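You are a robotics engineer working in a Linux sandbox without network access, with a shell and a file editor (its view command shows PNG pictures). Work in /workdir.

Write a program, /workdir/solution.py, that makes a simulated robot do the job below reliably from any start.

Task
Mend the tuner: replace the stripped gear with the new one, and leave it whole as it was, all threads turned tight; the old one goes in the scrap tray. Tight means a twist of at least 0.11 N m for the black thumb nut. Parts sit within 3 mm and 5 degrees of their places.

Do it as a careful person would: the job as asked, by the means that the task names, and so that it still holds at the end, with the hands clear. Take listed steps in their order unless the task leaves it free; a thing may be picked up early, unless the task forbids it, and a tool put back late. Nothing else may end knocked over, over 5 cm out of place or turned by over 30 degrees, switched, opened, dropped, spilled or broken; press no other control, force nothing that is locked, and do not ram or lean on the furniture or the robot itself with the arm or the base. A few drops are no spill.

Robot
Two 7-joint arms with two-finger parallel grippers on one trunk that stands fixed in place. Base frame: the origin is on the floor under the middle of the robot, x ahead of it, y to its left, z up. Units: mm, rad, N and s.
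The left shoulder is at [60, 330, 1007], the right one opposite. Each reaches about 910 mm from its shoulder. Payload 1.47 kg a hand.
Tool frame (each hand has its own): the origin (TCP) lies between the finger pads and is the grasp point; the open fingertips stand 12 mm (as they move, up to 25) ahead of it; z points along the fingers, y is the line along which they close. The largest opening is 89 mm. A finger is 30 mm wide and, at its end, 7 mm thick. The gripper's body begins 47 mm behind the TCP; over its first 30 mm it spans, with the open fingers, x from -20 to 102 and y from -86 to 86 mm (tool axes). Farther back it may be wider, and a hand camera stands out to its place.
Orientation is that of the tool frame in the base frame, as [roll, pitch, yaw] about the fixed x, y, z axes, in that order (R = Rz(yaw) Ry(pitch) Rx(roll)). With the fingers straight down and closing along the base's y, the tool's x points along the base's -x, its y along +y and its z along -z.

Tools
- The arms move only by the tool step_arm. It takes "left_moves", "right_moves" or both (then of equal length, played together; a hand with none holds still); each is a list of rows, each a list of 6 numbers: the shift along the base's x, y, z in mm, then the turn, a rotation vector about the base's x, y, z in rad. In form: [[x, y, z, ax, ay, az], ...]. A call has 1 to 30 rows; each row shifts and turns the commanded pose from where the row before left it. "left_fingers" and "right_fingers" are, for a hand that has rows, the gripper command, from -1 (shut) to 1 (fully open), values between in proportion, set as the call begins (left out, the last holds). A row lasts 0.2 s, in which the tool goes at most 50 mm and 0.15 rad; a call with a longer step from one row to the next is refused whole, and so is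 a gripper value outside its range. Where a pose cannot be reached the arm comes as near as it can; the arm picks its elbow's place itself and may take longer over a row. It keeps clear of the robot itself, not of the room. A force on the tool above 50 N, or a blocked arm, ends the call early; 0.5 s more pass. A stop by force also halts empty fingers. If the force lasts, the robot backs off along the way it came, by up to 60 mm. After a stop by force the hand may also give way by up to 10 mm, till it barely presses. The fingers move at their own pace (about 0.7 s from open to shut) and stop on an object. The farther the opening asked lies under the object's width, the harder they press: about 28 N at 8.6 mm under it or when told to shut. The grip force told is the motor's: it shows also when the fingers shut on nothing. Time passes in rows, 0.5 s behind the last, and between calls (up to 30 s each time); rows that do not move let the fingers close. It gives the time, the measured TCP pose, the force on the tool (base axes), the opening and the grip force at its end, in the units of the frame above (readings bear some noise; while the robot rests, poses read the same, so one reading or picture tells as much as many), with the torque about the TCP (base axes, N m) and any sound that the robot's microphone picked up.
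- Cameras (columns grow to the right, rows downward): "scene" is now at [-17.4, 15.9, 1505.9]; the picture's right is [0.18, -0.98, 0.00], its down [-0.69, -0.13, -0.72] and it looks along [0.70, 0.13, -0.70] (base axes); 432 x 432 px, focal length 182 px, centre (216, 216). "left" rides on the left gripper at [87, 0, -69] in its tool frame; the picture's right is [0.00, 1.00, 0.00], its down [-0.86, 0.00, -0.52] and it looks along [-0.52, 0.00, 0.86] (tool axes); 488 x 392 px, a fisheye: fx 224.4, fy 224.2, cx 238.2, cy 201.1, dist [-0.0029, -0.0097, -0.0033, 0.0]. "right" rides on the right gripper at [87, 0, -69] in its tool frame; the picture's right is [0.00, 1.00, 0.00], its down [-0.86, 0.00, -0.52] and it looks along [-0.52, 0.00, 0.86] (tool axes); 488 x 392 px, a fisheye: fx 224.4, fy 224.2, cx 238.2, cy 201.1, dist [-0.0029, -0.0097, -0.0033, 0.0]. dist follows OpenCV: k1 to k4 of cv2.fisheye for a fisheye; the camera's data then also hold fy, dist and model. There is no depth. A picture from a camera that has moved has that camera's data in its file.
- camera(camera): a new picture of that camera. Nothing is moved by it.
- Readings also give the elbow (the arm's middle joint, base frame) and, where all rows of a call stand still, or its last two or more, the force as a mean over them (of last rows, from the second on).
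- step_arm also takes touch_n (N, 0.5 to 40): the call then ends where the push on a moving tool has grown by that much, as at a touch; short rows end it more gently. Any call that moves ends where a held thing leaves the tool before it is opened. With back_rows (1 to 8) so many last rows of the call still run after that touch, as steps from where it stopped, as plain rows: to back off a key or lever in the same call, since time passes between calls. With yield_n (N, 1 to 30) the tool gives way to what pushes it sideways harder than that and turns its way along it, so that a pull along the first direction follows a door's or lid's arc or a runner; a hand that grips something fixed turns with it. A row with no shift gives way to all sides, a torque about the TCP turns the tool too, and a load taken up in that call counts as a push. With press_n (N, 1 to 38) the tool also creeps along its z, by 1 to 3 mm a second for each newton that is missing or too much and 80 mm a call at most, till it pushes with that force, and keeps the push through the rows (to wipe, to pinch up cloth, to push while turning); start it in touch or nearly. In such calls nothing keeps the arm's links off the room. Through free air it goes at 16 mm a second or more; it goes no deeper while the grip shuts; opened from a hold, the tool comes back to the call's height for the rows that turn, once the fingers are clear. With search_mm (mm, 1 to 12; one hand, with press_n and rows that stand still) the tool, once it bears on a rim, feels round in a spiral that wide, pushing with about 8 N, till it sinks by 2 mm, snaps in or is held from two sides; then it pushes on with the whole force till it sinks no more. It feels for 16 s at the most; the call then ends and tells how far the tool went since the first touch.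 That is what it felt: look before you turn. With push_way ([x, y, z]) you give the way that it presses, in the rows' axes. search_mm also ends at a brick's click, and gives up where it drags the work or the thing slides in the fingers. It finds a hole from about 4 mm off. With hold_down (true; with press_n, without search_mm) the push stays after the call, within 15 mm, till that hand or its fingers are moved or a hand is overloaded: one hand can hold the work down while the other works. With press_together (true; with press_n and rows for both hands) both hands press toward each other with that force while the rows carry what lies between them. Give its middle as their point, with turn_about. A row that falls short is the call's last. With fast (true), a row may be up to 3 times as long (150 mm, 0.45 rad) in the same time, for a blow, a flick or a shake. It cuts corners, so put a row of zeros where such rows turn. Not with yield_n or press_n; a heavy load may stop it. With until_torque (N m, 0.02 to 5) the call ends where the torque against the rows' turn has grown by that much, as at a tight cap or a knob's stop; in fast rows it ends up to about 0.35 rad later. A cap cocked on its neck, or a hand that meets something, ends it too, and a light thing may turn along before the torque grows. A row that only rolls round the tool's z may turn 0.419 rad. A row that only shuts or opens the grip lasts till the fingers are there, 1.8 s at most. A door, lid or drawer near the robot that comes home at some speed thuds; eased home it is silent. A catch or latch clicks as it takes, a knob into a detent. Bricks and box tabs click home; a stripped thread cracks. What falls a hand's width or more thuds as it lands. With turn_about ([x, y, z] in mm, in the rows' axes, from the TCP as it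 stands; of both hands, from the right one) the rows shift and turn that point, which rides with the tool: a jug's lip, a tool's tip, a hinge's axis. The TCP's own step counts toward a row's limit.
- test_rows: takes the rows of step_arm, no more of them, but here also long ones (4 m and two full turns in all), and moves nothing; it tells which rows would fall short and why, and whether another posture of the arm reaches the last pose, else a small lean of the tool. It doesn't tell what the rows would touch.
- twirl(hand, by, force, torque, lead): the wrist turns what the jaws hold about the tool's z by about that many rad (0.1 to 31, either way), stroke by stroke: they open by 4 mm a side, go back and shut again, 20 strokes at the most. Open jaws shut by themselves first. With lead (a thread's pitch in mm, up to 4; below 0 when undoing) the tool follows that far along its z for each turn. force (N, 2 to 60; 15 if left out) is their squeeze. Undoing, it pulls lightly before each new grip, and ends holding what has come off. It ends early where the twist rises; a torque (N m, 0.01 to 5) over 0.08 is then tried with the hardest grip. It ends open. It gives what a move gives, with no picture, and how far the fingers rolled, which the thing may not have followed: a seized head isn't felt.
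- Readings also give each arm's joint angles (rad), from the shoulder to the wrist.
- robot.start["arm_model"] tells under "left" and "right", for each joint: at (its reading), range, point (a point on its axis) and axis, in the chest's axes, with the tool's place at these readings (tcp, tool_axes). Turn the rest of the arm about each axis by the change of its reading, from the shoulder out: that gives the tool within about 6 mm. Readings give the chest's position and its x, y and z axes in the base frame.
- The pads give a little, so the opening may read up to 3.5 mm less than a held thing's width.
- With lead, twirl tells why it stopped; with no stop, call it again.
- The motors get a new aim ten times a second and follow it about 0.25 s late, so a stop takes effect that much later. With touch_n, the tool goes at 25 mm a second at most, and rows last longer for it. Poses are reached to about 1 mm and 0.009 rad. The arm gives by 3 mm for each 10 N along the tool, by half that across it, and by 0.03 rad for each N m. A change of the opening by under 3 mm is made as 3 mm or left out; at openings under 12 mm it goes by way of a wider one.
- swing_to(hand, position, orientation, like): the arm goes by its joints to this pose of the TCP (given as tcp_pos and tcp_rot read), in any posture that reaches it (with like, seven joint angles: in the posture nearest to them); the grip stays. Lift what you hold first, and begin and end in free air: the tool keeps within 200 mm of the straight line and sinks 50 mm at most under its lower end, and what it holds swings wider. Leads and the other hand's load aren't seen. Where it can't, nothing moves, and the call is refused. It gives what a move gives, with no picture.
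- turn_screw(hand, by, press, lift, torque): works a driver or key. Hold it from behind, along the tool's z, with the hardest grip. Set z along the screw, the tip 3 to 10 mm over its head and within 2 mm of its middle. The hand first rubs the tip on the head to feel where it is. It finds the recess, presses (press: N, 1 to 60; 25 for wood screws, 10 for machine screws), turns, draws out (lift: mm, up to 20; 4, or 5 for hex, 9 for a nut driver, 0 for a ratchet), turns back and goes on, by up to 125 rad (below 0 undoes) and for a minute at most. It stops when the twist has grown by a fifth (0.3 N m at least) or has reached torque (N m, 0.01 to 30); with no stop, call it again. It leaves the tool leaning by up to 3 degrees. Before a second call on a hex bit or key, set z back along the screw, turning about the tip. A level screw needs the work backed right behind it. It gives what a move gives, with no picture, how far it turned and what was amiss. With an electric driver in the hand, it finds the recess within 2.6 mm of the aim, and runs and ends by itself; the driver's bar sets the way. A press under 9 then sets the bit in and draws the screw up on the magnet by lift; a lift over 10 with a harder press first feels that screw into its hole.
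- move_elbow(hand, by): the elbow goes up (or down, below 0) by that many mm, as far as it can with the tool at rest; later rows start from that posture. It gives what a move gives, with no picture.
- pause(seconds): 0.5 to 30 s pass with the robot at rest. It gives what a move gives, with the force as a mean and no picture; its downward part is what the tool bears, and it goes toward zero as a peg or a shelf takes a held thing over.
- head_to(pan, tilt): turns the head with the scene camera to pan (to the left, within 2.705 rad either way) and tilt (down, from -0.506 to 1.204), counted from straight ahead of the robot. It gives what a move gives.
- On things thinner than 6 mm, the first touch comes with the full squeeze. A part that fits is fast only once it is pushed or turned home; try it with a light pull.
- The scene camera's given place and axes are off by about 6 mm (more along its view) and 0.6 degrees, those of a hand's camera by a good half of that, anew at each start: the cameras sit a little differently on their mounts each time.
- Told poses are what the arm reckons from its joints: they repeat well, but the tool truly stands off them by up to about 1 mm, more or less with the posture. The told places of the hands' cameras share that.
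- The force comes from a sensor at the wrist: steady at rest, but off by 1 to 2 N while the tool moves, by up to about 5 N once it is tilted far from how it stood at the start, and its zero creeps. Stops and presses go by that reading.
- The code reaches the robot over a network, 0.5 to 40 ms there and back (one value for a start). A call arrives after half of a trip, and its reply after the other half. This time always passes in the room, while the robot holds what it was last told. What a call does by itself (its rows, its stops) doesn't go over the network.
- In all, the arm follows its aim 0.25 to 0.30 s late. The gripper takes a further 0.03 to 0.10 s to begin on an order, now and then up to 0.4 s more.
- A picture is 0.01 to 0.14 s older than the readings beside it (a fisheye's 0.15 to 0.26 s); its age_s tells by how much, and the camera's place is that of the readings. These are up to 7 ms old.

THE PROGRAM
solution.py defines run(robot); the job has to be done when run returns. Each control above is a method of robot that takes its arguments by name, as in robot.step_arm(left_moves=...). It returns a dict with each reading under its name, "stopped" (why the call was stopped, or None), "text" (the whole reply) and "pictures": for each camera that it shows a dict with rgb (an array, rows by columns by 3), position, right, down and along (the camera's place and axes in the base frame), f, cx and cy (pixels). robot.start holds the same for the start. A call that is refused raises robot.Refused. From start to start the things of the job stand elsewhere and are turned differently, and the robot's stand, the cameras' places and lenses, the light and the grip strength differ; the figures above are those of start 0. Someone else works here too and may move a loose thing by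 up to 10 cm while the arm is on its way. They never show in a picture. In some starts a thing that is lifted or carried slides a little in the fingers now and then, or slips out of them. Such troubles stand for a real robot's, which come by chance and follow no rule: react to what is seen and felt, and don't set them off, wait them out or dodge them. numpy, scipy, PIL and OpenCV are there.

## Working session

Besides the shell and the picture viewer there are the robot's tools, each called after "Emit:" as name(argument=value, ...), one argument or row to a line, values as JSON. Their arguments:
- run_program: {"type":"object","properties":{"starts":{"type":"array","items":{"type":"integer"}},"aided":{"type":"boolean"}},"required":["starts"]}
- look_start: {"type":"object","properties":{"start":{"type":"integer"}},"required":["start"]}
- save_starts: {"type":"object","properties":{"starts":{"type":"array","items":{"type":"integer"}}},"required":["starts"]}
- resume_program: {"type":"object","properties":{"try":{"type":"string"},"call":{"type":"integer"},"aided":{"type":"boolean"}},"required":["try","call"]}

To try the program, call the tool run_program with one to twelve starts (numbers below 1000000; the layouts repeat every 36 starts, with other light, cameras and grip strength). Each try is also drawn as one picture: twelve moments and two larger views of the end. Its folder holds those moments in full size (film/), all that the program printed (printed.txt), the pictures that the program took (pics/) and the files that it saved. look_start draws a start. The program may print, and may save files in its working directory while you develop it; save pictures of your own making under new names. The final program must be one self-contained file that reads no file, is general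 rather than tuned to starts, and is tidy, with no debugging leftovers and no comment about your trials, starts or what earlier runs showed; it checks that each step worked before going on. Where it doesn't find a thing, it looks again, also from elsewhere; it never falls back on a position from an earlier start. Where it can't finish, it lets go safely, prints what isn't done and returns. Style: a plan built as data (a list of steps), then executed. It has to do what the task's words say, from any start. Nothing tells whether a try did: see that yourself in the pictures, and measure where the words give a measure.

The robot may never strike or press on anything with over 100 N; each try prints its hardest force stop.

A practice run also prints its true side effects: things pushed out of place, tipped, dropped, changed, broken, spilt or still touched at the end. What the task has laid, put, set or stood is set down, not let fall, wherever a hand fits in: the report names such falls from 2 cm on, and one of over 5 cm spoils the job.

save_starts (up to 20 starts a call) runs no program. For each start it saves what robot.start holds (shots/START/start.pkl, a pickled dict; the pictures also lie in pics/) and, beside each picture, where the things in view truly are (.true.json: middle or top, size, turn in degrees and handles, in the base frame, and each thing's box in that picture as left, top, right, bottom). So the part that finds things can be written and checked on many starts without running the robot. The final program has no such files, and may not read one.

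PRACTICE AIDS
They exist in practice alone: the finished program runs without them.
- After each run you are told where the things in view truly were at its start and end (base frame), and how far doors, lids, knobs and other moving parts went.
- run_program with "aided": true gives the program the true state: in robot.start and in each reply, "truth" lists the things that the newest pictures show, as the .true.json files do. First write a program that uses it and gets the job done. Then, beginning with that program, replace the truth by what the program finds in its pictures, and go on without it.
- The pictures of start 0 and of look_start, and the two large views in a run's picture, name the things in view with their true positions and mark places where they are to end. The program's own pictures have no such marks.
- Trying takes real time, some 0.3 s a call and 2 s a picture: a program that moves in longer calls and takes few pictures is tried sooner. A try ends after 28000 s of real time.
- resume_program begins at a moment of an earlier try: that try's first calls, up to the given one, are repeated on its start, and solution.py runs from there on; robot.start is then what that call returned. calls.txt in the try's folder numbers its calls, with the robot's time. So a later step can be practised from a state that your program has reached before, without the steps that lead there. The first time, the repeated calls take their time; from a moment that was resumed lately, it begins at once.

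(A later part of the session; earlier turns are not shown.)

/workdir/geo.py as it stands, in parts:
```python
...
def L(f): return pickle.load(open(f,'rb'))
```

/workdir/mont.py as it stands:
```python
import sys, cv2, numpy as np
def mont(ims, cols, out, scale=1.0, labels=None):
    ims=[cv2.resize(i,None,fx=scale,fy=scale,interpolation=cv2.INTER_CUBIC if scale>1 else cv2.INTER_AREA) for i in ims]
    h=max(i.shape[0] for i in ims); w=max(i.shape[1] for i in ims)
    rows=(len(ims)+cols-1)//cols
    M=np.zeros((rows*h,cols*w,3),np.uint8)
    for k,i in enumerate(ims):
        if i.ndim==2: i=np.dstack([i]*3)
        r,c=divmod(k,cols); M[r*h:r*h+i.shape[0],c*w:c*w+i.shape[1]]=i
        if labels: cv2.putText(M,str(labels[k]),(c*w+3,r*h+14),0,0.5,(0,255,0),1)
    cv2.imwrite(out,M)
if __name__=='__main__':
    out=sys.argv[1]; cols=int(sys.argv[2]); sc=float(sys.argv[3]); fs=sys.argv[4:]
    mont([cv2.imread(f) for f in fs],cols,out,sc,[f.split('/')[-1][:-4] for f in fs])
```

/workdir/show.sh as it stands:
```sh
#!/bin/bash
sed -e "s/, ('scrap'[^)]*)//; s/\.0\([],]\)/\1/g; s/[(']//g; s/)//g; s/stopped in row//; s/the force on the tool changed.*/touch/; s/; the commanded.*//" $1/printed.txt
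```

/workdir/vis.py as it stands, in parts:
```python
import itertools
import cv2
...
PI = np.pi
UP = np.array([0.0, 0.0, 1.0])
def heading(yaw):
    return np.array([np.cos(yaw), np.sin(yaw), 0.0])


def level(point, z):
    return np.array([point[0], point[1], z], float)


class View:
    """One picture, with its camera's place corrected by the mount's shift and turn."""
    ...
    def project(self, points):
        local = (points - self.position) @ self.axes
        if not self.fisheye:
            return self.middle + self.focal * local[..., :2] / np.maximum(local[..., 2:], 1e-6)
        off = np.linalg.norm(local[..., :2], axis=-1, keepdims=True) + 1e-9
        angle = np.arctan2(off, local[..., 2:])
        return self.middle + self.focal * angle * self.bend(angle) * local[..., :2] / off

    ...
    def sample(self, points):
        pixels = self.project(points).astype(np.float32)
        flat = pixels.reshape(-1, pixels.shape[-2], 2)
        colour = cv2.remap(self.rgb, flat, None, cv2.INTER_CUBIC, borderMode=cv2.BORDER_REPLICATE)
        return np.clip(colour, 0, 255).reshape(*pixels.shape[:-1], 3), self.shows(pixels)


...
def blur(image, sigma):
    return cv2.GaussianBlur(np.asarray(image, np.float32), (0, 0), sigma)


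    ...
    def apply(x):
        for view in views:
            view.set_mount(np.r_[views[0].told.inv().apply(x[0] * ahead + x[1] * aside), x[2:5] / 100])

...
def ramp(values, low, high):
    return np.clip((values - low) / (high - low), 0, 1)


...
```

```bash
cd /workdir; cat >> vis.py <<'EOF'


@dataclass(frozen=True)
class Part:
    name: str
    width: float
    height: float
    teeth: int = 0

    def slices(self):
        """The part's outline at nine heights, about its middle."""
        turn = np.linspace(0, 2 * PI, 120, endpoint=False)
        radius = self.width / 2 - (TOOTH * ramp(np.cos(self.teeth * turn), -0.6, 0.6) if self.teeth else 0)
        heights = np.linspace(0, self.height - (HUB if self.teeth else 0), 9) - self.height / 2
        return np.array([np.c_[radius * np.cos(turn), radius * np.sin(turn), z + 0 * turn] for z in heights])


TOOTH, HUB = 2.0, 2.0
NUT = Part("thumb nut", 18.0, 8.0)
OLD_GEAR = Part("stripped gear", 28.0, 10.0, 20)
NEW_GEAR = Part("new gear", 28.0, 10.0, 20)


class Outline:
    """Tells how well a part's outline, in some pose, explains the edges in one view."""

    def __init__(self, view, part, near):
        self.view, self.slices = view, part.slices()
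        self.half = int((part.width / 2 + 14) * view.focal[0] / np.linalg.norm(near - view.position)) + 4
        middle = view.project(near).round()
        self.corner = middle - self.half
        self.colour = cv2.getRectSubPix(view.picture["rgb"], (2 * self.half + 1,) * 2, tuple(middle)).astype(np.float32)
        self.mean = blur(self.colour, 2)
        self.spread = (blur(self.colour ** 2, 2) - self.mean ** 2).sum(-1) + 60

    def cover(self, centre, turn):
        size = 2 * self.half + 1
        canvas = np.zeros((4 * size, 4 * size), np.uint8)
        pixels = (self.view.project(self.slices @ turn.as_matrix().T + centre) - self.corner) * 4 + 1.5
        for outline in (pixels * 16).round().astype(np.int32):
            cv2.fillPoly(canvas, [outline], 255, shift=4)
        return blur(cv2.resize(canvas, (size, size), interpolation=cv2.INTER_AREA), 0.7) / 255

    def score(self, centre, turn):
        cover = self.cover(centre, turn)
        mean = blur(cover, 2)
        spread = blur(cover ** 2, 2) - mean ** 2
        joint = blur(self.colour * cover[..., None], 2) - self.mean * mean[..., None]
        return ((joint ** 2).sum(-1) / self.spread).sum() / (spread.sum() + 1e-6)


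def climb(score, start, steps):
    """The values near start at which score is greatest, and that score."""
    start, steps = np.array(start, float), np.array(steps, float)
    simplex = np.vstack([np.zeros(len(start)), np.eye(len(start))])
    best = optimize.minimize(lambda x: -score(start + x * steps), simplex[0], method="Nelder-Mead",
                             options=dict(initial_simplex=simplex, xatol=0.03, fatol=1e-3))
    return start + best.x * steps, -best.fun


def about_up(yaw):
    return Rot.from_rotvec(yaw * UP)


def fit_flat(view, part, near):
    """Middle, tooth angle and fit of a part that lies flat with its middle at near's height."""
    outline = Outline(view, part, near)

    def score(x):
        return outline.score(level(x, near[2]), about_up(x[2]))

    grid = [(near[0] + i, near[1] + j, 0) for i, j in itertools.product(np.arange(-4.5, 5, 1.5), repeat=2)]
    x = max(grid, key=score)
    if part.teeth:
        x = max(((x[0] + i, x[1] + j, yaw) for i, j in itertools.product((-1, 0, 1), repeat=2)
                 for yaw in np.arange(6) * 2 * PI / part.teeth / 6), key=score)
    x, fit = climb(score, x, (0.7, 0.7, 0.04))
    return level(x, near[2]), x[2], fit


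def hole_angle(view, top, teeth_yaw):
    """The heading of a side of the gear's square hole, which faces a gap between two teeth."""
    turn = np.linspace(0, 2 * PI, 80, endpoint=False)
    rings = top + np.array([4.4, 4.8, 5.2, 6.8])[:, None, None] * np.array([heading(t) for t in turn])
    colour, _ = view.sample(rings)
    unlike_hub = np.linalg.norm(colour[:3] - np.median(colour[3], axis=0), axis=-1).mean(0)
    wave = -(unlike_hub * np.exp(4j * turn)).mean()
    seen = np.angle(wave) / 4
    return teeth_yaw + round((seen - teeth_yaw) / (PI / 10)) * PI / 10, seen, abs(wave)
EOF
sed -i 's/^import itertools/import itertools\nfrom dataclasses import dataclass\n/' vis.py
cat > t_d.py <<'EOF'
from vis import *; from geo import L,grid; import glob,time,pickle
import vis
from mont import mont
np.set_printoptions(suppress=True,linewidth=150)
cal=pickle.load(open('cal.pkl','rb')); ims=[]
def draw(v,part,c,turn):
    o=Outline(v,part,c); a=cv2.resize(o.cover(c,turn),(240,240),interpolation=cv2.INTER_CUBIC); im=cv2.resize(o.colour,(240,240),interpolation=cv2.INTER_CUBIC).clip(0,255).astype(np.uint8)[:,:,::-1].copy()
    cv2.drawContours(im,cv2.findContours((a>.5).astype(np.uint8),1,1)[0],-1,(0,255,0),1); return im
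if __name__=='__main__':
  for s in (1,4,6):
    m,h=cal[s]; print(s)
    for n in ('far_new','near_new','at_new','grip_new','up_new','gear_over','gear_near','top_new','nut_left','far_bla','near_bla','at_bla','grip_bla','up_bla','nut_over','nut_near'):
        d=L(glob.glob(f'runs/011_start{s}/*_{n}.pkl')[0]); v=View(d['pic'],m)
        part=NEW_GEAR if 'new' in n or 'gear' in n else NUT
        t=d['known']['new gear' if part.teeth else 'black thumb nut']; c=np.array(t['centre'])
        if d['opening']<30 and n[:4]!='grip': c[2]=d['pos'][2]-885.3+860+part.height/2
        c[2]+=h-860
        t0=time.time(); p,y,sc=fit_flat(v,part,c+[2,-2,0]); dt=time.time()-t0
        ex=''
        if part.teeth:
            y2,seen,amp=hole_angle(v,p+5*UP,y); ex=f"yaw err {(np.degrees(y2)-t['yaw']+45)%90-45:.1f} hole {(np.degrees(seen)-t['yaw']+45)%90-45:.1f} amp {amp:.0f}"
        R=Rot.from_euler('xyz',d['rot'])
        print(f'  {n:9}',(p-c)[:2].round(1),f'{sc:.2f}',R.inv().apply(p-d['pos']-[0,0,h-860]).round(2),ex,f'{dt:.1f}s')
        ims.append(draw(v,part,p,about_up(y)))
  mont(ims,8,'v/a.png')
EOF
python t_d.py
```

```text
1
  far_new   [1.  0.9] 0.59 [-0.86  1.78 95.  ] yaw err -1.6 hole 1.2 amp 24 0.1s
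  near_new  [1.6 1. ] 0.72 [-1.25  1.95 40.3 ] yaw err -1.6 hole -0.3 amp 20 0.1s
  at_new    [1.6 1. ] 0.61 [-5.52  1.92 20.5 ] yaw err -1.8 hole 1.4 amp 22 0.1s
  grip_new  [ 1.5 -0. ] 0.50 [-5.22 -0.1  20.62] yaw err -1.6 hole 2.9 amp 16 0.1s
  up_new    [1.3 0.5] 0.53 [-5.23  0.3  20.32] yaw err -1.4 hole 1.9 amp 7 0.1s
  gear_over [-0.3 -0.1] 0.50 [-4.34  0.12 20.29] yaw err -2.3 hole 0.1 amp 3 0.1s
  gear_near [-0.3 -0. ] 0.43 [-4.36  0.17 20.29] yaw err -3.1 hole 1.9 amp 4 0.1s
  top_new   [0.5 0.5] 0.65 [71.46  0.26 39.7 ] yaw err -2.0 hole 0.8 amp 10 0.1s
  nut_left  [ 0.6 -0.2] 0.86 [-2.04  1.89 91.52]  0.0s
  far_bla   [0.5 0.2] 0.85 [ 0.64 -0.15 96.  ]  0.0s
  near_bla  [ 0.3 -0.1] 0.82 [ 0.35  0.82 41.  ]  0.0s
  at_bla    [ 0.3 -0.4] 0.78 [-0.54  0.81 21.  ]  0.0s
  grip_bla  [ 0.2 -0.2] 0.66 [-0.43  0.76 21.1 ]  0.0s
  up_bla    [ 0.  -0.2] 0.54 [-0.57  0.45 21.3 ]  0.0s
  nut_over  [-0.3  1. ] 0.47 [ 0.3  -0.13 21.3 ]  0.0s
  nut_near  [ 0.8 -0.5] 0.49 [-0.02  0.8  21.3 ]  0.0s
4
  far_new   [0.6 0.3] 0.46 [ 0.44  0.17 95.2 ] yaw err -0.3 hole -0.3 amp 34 0.1s
  near_new  [1.1 0.1] 0.57 [-0.89  0.64 39.7 ] yaw err -2.6 hole 0.5 amp 28 0.1s
  at_new    [ 1.9 -0. ] 0.55 [-6.46  0.35 20.09] yaw err -2.6 hole -0.2 amp 25 0.1s
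  grip_new  [1.8 0.2] 0.43 [-6.24  0.55 20.29] yaw err -2.5 hole -0.4 amp 25 0.1s
  up_new    [1.1 0.6] 0.53 [-6.51  0.94 20.29] yaw err -2.5 hole -0.6 amp 22 0.1s
  gear_over [-0.6 -1.1] 0.49 [-6.43  0.52 20.29] yaw err -3.1 hole -3.3 amp 2 0.1s
  gear_near [ 0.1 -1.9] 0.54 [-6.14  0.62 20.29] yaw err -2.7 hole 1.1 amp 3 0.1s
  top_new   [0.7 0.7] 0.60 [70.33  0.03 40.1 ] yaw err -1.9 hole 0.9 amp 13 0.1s
  nut_left  [-0.2 -0.2] 0.86 [ 0.04 -0.02 91.3 ]  0.0s
  far_bla   [-0.4  0.2] 0.87 [ 0.18 -0.46 95.5 ]  0.0s
  near_bla  [-0.3 -0.7] 0.87 [-0.55  0.47 41.4 ]  0.0s
  at_bla    [-0.6 -1.1] 0.80 [-1.15  0.71 21.4 ]  0.0s
  grip_bla  [-0.5 -1.3] 0.66 [-1.13  0.87 21.4 ]  0.1s
  up_bla    [ 0. -1.] 0.57 [-0.7   0.36 21.3 ]  0.0s
  nut_over  [ 0.5 -1.2] 0.56 [-0.24  0.72 21.3 ]  0.0s
  nut_near  [-0.4 -1.7] 0.55 [-0.64  0.32 21.3 ]  0.0s
6
  far_new   [-1.  1.] 0.74 [ 1.01  0.41 94.51] yaw err -1.6 hole -0.0 amp 8 0.1s
  near_new  [-0.5  0.8] 0.80 [ 1.2   0.08 40.3 ] yaw err -2.1 hole -1.6 amp 4 0.1s
  at_new    [-0.6  0.7] 0.71 [-2.56 -0.1  19.99] yaw err -1.9 hole -1.3 amp 2 0.1s
  grip_new  [-0.6  0.1] 0.53 [-2.35  0.18 20.09] yaw err -1.7 hole 7.0 amp 3 0.1s
  up_new    [-0.6  0.4] 0.53 [-2.66  0.15 20.29] yaw err 16.0 hole 20.6 amp 1 0.1s
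  gear_over [-0.3  0.1] 0.42 [-2.49 -0.08 20.3 ] yaw err -3.0 hole -0.8 amp 2 0.1s
  gear_near [-0.5  0.3] 0.44 [-2.38 -0.21 20.3 ] yaw err -2.6 hole -5.5 amp 3 0.1s
  top_new   [0.3 1.2] 0.60 [71.59 -1.47 39.74] yaw err -2.2 hole 1.4 amp 12 0.1s
  nut_left  [0.  0.3] 0.86 [ 1.04 -0.69 91.21]  0.0s
  far_bla   [-0.  -0.2] 0.86 [-0.83  0.26 96.1 ]  0.0s
  near_bla  [-0.9  0.8] 0.80 [ 0.33 -1.24 41.1 ]  0.0s
  at_bla    [-1.1  0.6] 0.80 [-0.27 -1.11 21.8 ]  0.0s
  grip_bla  [-0.4 -0.1] 0.66 [-0.28 -0.18 21.9 ]  0.0s
  up_bla    [0.2 0.1] 0.54 [ 0.16  0.13 21.3 ]  0.0s
  nut_over  [0.9 1.8] 0.45 [ 1.52 -0.03 21.3 ]  0.1s
  nut_near  [0.5 1.6] 0.46 [ 1.11 -0.31 21.3 ]  0.0s
```

View /workdir/v/a.png

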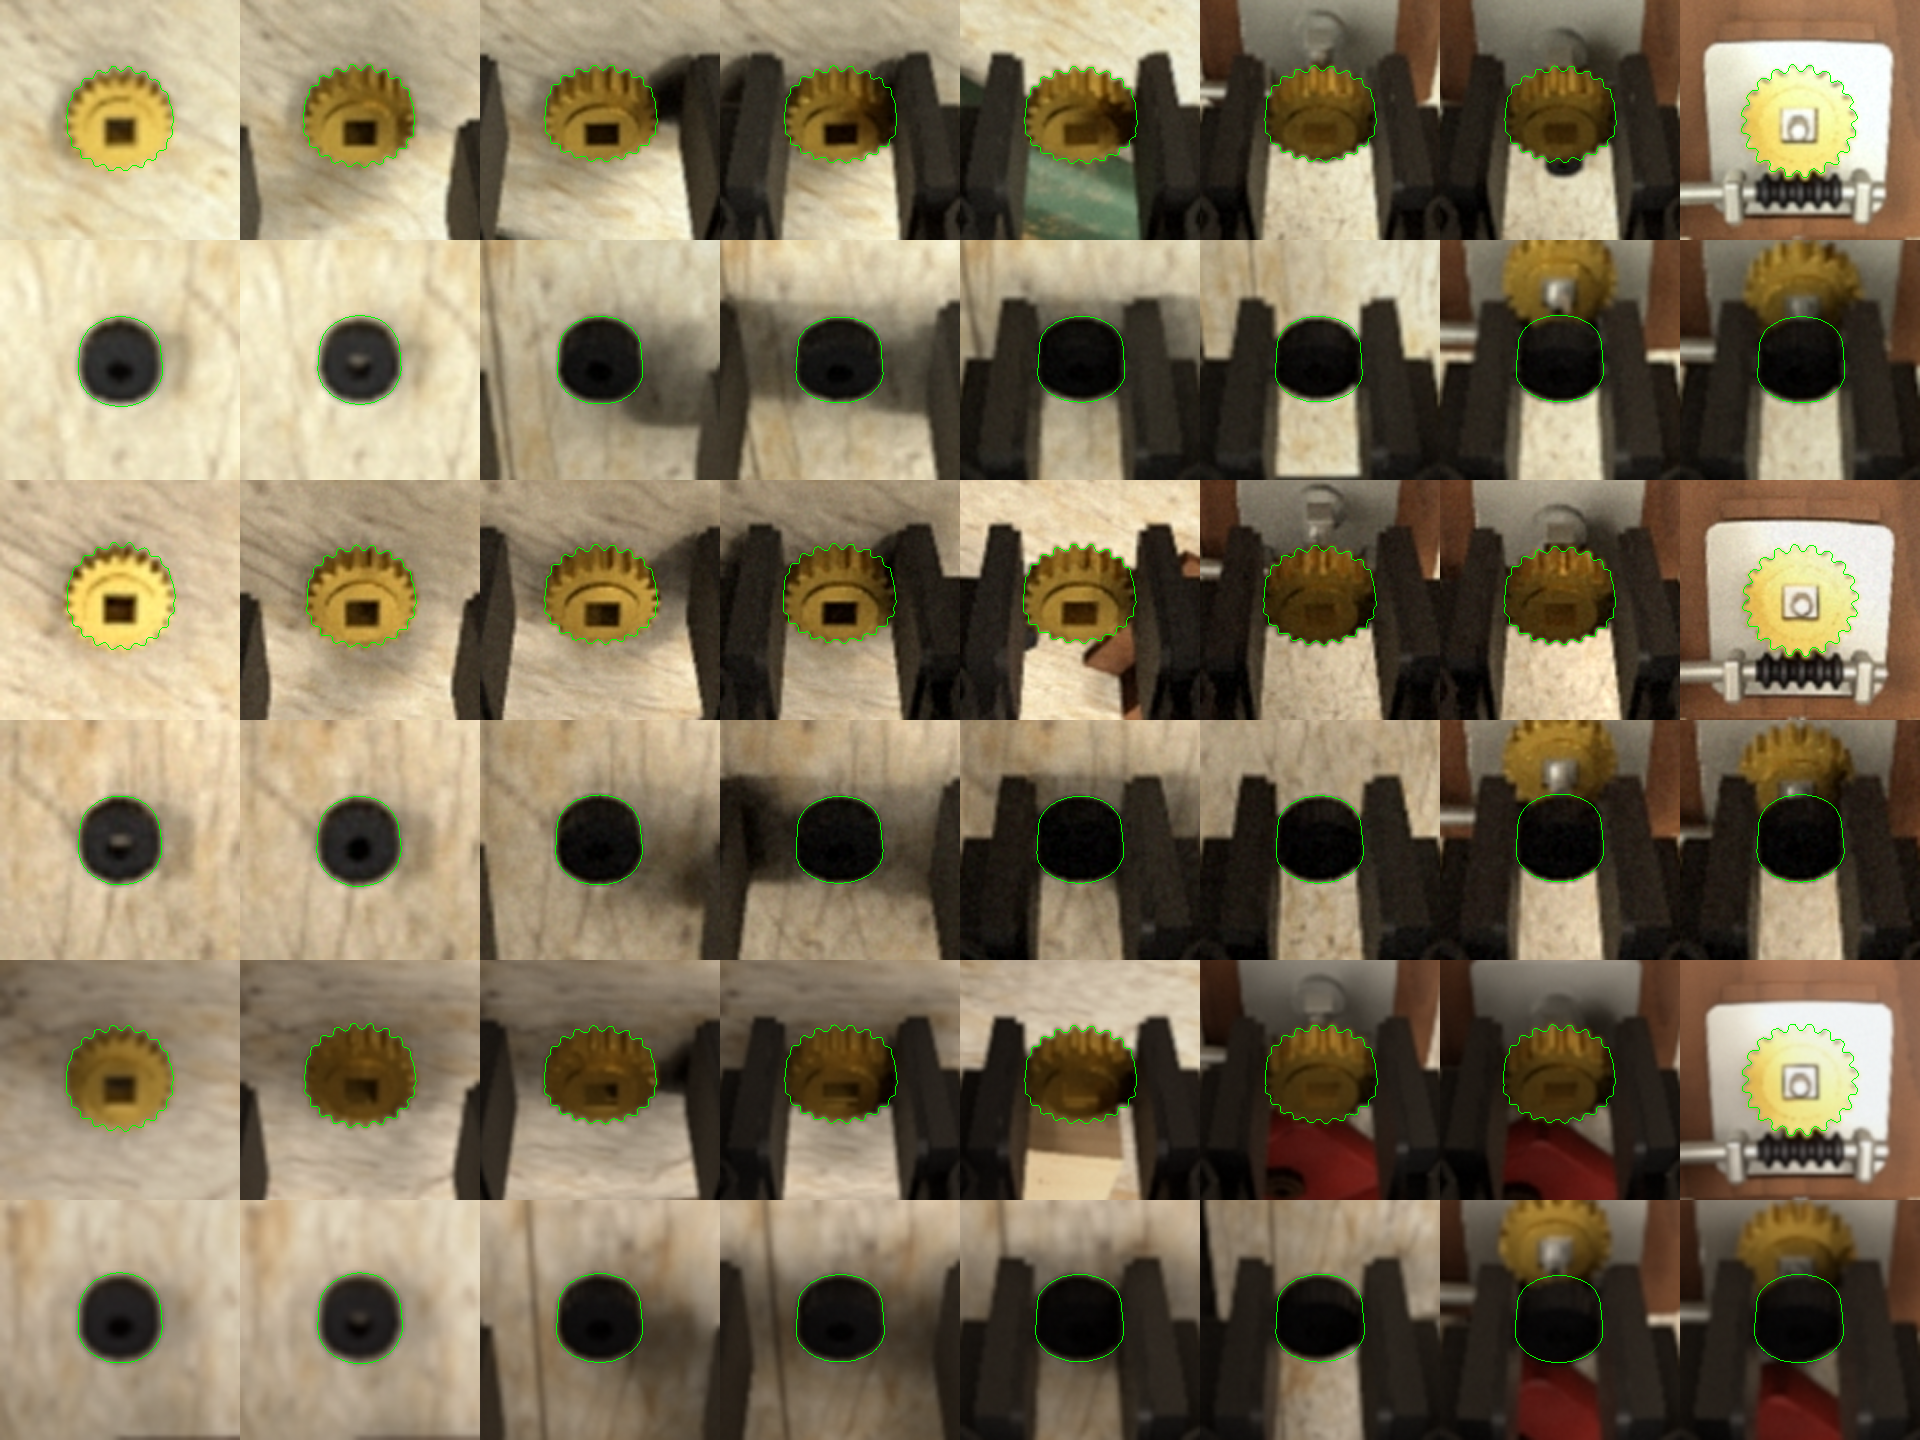

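```bash
cd /workdir; cat > t_e.py <<'EOF'
from vis import *; from geo import L,grid; import glob,time,pickle
import vis
np.set_printoptions(suppress=True,linewidth=150)
cal=pickle.load(open('cal.pkl','rb'))
class O2(Outline):
    def __init__(s,view,part,near,g,eps):
        super().__init__(view,part,near); s.colour=(s.colour/255)**g*255
        s.mean = blur(s.colour, 2); s.spread = (blur(s.colour ** 2, 2) - s.mean ** 2).sum(-1) + eps
for g,eps in ((1,60),(1.6,30),(2.2,15)):
  print('gamma',g)
  for s in (1,4,6):
    m,h=cal[s]
    for part,names in ((NEW_GEAR,('far_new','near_new','at_new','grip_new','up_new','gear_over','gear_near')),(NUT,('far_bla','near_bla','at_bla','grip_bla','up_bla','nut_over','nut_near'))):
      row=[]
      for n in names:
        d=L(glob.glob(f'runs/011_start{s}/*_{n}.pkl')[0]); v=View(d['pic'],m)
        t=d['known']['new gear' if part.teeth else 'black thumb nut']; c=np.array(t['centre'])
        if d['opening']<30 and n[:4]!='grip': c[2]=d['pos'][2]-885.3+860+part.height/2
        c[2]+=h-860
        p,y,sc=fit_flat(v,part,c); o=O2(v,part,p,g,eps); base=o.slices.copy()
        def score(x):
            r=np.linalg.norm(base[...,:2],axis=-1,keepdims=True); o.slices=base.copy(); o.slices[...,:2]*=(r+x[3])/r
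            return o.score(level(x,c[2]),about_up(x[2]))
        x,sc=climb(score,[*p[:2],y,0],[.5,.5,.03,.3])
        R=Rot.from_euler('xyz',d['rot']); q=R.inv().apply(level(x,c[2])-d['pos']-[0,0,h-860])
        row.append(f'{q[0]:5.2f} {q[1]:5.2f} {x[3]:5.2f} {sc:.2f}')
      print(s,' | '.join(row[1:]))
EOF
python t_e.py
```

```text
gamma 1
1 -1.22  1.89  0.12 0.72 | -5.68  1.96  0.13 0.61 | -5.16 -0.08 -0.20 0.51 | -5.06  0.39 -0.39 0.55 | -4.37  0.21 -0.28 0.51 | -4.25  0.25 -0.37 0.45
1  0.67  0.79 -0.57 0.91 | -0.30  0.79 -0.54 0.88 | -0.19  0.65 -0.61 0.79 | -0.26  0.27 -0.75 0.72 | -0.41 -0.09 -0.65 0.57 | -0.17  0.66 -0.70 0.61
4 -1.07  0.63  0.42 0.59 | -6.48  0.41  0.28 0.55 | -6.27  0.61  0.31 0.44 | -6.49  0.91 -0.05 0.53 | -6.50  0.55  0.13 0.49 | -6.20  0.64  0.01 0.55
4 -0.48  0.42 -0.36 0.92 | -1.15  0.76 -0.25 0.83 | -0.90  0.91 -0.41 0.73 | -0.44  0.41 -0.59 0.72 | -0.32  0.74 -0.45 0.64 | -0.69  0.28 -0.52 0.65
6  1.22  0.11 -0.19 0.81 | -2.56 -0.10  0.00 0.71 | -2.37  0.20 -0.27 0.54 | -2.41  0.30 -0.48 0.57 | -2.51 -0.07 -0.07 0.42 | -2.33 -0.16 -0.10 0.44
6  0.52 -1.26 -0.59 0.90 | -0.07 -1.16 -0.47 0.88 | -0.09 -0.28 -0.57 0.75 |  0.48 -0.31 -0.77 0.70 |  0.84 -0.21 -0.56 0.49 |  0.93 -0.41 -0.61 0.56
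gamma 1.6
1 -1.19  1.89  0.19 0.71 | -5.58  1.93  0.22 0.59 | -5.05  0.02 -0.08 0.46 | -4.92  0.42 -0.39 0.54 | -4.49  0.17 -0.16 0.50 | -4.38  0.17 -0.32 0.41
1  0.61  0.74 -0.41 0.90 | -0.34  0.78 -0.39 0.85 | -0.17  0.64 -0.45 0.67 | -0.29  0.23 -0.67 0.64 | -0.53 -0.09 -0.58 0.49 | -0.34  0.63 -0.53 0.49
4 -1.15  0.65  0.51 0.56 | -6.43  0.35  0.31 0.52 | -6.29  0.58  0.36 0.40 | -6.51  0.93 -0.00 0.53 | -6.61  0.53  0.21 0.45 | -6.28  0.66  0.09 0.52
4 -0.52  0.40 -0.20 0.90 | -1.08  0.80 -0.15 0.76 | -0.93  0.88 -0.28 0.58 | -0.49  0.40 -0.45 0.61 | -0.43  0.76 -0.31 0.52 | -0.75  0.32 -0.40 0.52
6  1.19  0.08 -0.00 0.80 | -2.55 -0.12  0.07 0.69 | -2.32  0.12 -0.13 0.47 | -2.34  0.23 -0.43 0.53 | -2.51  0.04 -0.14 0.38 | -2.42 -0.12 -0.13 0.39
6  0.46 -1.28 -0.36 0.88 | -0.10 -1.15 -0.34 0.85 | -0.05 -0.26 -0.42 0.60 |  0.54 -0.29 -0.68 0.60 |  0.67 -0.26 -0.38 0.34 |  0.86 -0.40 -0.49 0.41
gamma 2.2
1 -1.19  1.89  0.21 0.69 | -5.56  1.89  0.30 0.54 | -5.05  0.00 -0.08 0.41 | -4.91  0.43 -0.39 0.53 | -4.70  0.22 -0.14 0.47 | -4.44  0.24 -0.34 0.37
1  0.61  0.79 -0.26 0.86 | -0.33  0.76 -0.29 0.80 | -0.22  0.69 -0.36 0.54 | -0.31  0.15 -0.54 0.56 | -0.66 -0.10 -0.53 0.39 | -0.40  0.57 -0.49 0.38
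4 -0.98  0.58  0.52 0.52 | -6.43  0.31  0.30 0.48 | -6.29  0.62  0.54 0.36 | -6.43  0.95  0.06 0.52 | -6.62  0.54  0.25 0.42 | -6.28  0.62  0.10 0.48
4 -0.52  0.36 -0.09 0.87 | -1.16  0.86 -0.06 0.68 | -0.95  0.84 -0.09 0.46 | -0.56  0.39 -0.35 0.53 | -0.47  0.75 -0.28 0.40 | -0.85  0.27 -0.29 0.40
6  1.19  0.09  0.06 0.78 | -2.49 -0.12  0.19 0.64 | -2.34  0.13  0.02 0.41 | -2.33  0.26 -0.34 0.50 | -2.48  0.05 -0.19 0.32 | -2.42 -0.17 -0.15 0.34
6  0.52 -1.30 -0.24 0.84 | -0.16 -1.17 -0.17 0.79 | -0.13 -0.23 -0.25 0.46 |  0.45 -0.34 -0.55 0.53 |  0.75 -0.25 -0.25 0.20 |  0.84 -0.46 -0.37 0.27
```

```bash
cd /workdir; python - <<'EOF'
from geo import *
s=L('shots/3/start.pkl'); m=s['arm_model']['right']
import pprint; pprint.pprint(m,width=200,compact=True)
EOF
bash show.sh runs/013_start4 | grep -v '^   x' | cut -c1-170 | head -50; grep -n -i "left the tool" -B3 runs/011_start1/printed.txt | cut -c1-300
```

```text
{'at': [0.61191, -0.15289, 0.04294, 1.57359, 0.00698, 1.72212, -2.48657],
 'axis': [[0.0, 0.0, 1.0], [-0.5744, 0.8186, 0.0], [-0.1247, -0.0875, 0.9883], [-0.6086, 0.7934, -0.0065], [0.7839, 0.6026, 0.1495], [-0.6095, 0.7928, 0.0004], [-0.0012, -0.0004, -1.0]],
 'point': [[60.0, -330.0, 0.0], [60.0, -330.0, 0.0], [23.5, -355.6, 289.6], [64.6, -324.0, 297.6], [323.6, -124.3, 425.4], [323.6, -124.3, 425.4], [383.7, -78.0, 328.3]],
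 'range': [[-3.05433, 3.05433], [-2.02458, 2.05949], [-3.05433, 3.05433], [-0.05236, 3.15905], [-3.05433, 3.05433], [-1.65806, 3.10669], [-3.05433, 3.05433]],
 'slides': [False, False, False, False, False, False, False],
 'tcp': [383.6, -78.1, 178.5],
 'tool_axes': [[-1.0, -0.0004, 0.0012], [-0.0004, 1.0, -0.0004], [-0.0012, -0.0004, -1.0]]}
w0 -0.14
-0.02 -0.01 -0.01 -0.01 -0.01 -0.03 -0.02 -0.02 -0.01 -0.02    x [black, [530, -77, 916], -132, 0, open , [506, -66, 893], -134, 0] tcp [530.3, -78.1, 936] 18.0
stroke 5.20 t 121.4 [530.2, -78.1, 936.9] [3.138, 0, 3.091] F [-0.7, 0, -0.2] M [-0.04, -0.05, -0.02] open 18.0 27.3 stop 
   w -0.13
stroke 10.40 t 135.0 [529.9, -77.7, 938] [-3.141, 0.002, 3.086] F [-0.4, 0.2, -0.3] M [-0.04, -0.04, -0.02] open 18.0 26.5 stop 
   w -0.35
stroke 15.60 t 148.5 [530.6, -77.8, 938.5] [3.141, 0.002, 3.084] F [0.2, 0.1, -0.1] M [-0.02, -0.02, -0.01] open 18.0 26.6 stop 
   w -0.2
stroke 20.80 t 161.6 [530.4, -77.5, 939.5] [-3.14, 0.005, 3.086] F [0.5, 1, -1] M [-0.05, 0, -0.03] open 18.0 26.6 stop 
   w -0.55
stroke 26.00 t 175.5 [530.1, -77.8, 940.4] [3.141, 0.003, 3.087] F [0.1, 0.3, 0.2] M [-0.04, 0.01, -0.01] open 18.0 26.3 stop 
   w 0.11
stroke 31.20 t 188.7 [530.6, -77.8, 941.3] [3.137, 0.002, 3.088] F [-0.5, 0.5, -0.3] M [-0.08, -0.07, -0.01] open 17.7 26.7 stop 
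   w -0.35
  lift w -0.49
   off [black, [530, -78, 930], -163, 0, open , [505, -66, 893], -134, 0] tcp [530.2, -78.1, 951.5] 17.7
   STOP  23 right hand: touch
down t 200.2 [530.2, -78.1, 940.6] [3.136, 0.002, 3.086] F [0.1, 0.5, -0.2] M [-0.08, -0.01, 0] open 17.7 26.7 stop  23 right hand: touch
stroke -5.20 t 204.5 [530.4, -77.7, 940.1] [-3.14, -0.002, -2.122] F [0.1, 0.3, -2.1] M [-0.02, -0.06, 0.01] open 17.7 26.5 stop 
stroke -10.40 t 216.6 [530.1, -77.4, 939.8] [-3.135, -0.005, -2.126] F [-0.6, 0.2, 2.8] M [-0.06, 0, 0.01] open 17.7 27.3 stop 
stroke -15.60 t 229.4 [531, -77.7, 938.1] [-3.136, -0.002, -2.119] F [0.1, 0.4, 2.5] M [-0.1, -0.01, 0.02] open 18.0 26.4 stop 
   STOP  13 right hand: the torque grew by the amount asked
stroke -20.69 t 242.0 [530, -78.2, 937.2] [-3.14, -0.004, -2.002] F [0.1, 0.6, 1.5] M [-0.03, -0.04, -0.03] open 18.0 27.0 stop  13 right hand: the torque grew by the amo
0.15 [fingers rolled: 1.501, strokes: 2]
0.2 [fingers rolled: 1.501, strokes: 2]
0.25 [fingers rolled: 1.501, strokes: 2]
0.3 [fingers rolled: 1.501, strokes: 2]
0.4 [fingers rolled: 1.501, strokes: 2]
0.5 [fingers rolled: 1.501, strokes: 2]
19-turned 40.77
20-   nut_off [('black', [565.0, -43.0, 924.0], 24.0, 1), ('strip', [565.0, -42.0, 905.0], -135.0, 0), ('new g', [566.0, -227.0, 865.0], 173.0, 0), ('scrap', [686.0, 102.0, 864.0], -134.0, None)] tcp [565.3, -41.5, 946.8] 17.2
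21-   nut_up [('black', [565.0, -43.0, 932.0], 24.0, 1), ('strip', [565.0, -42.0, 905.0], -135.0, 0), ('new g', [566.0, -227.0, 865.0], 173.0, 0), ('scrap', [686.0, 102.0, 864.0], -134.0, None)] tcp [565.4, -41.8, 954.0] 17.2
22:   STOP stopped in row 19 (right hand): the held thing left the tool; the commanded pose is now the measured one
```

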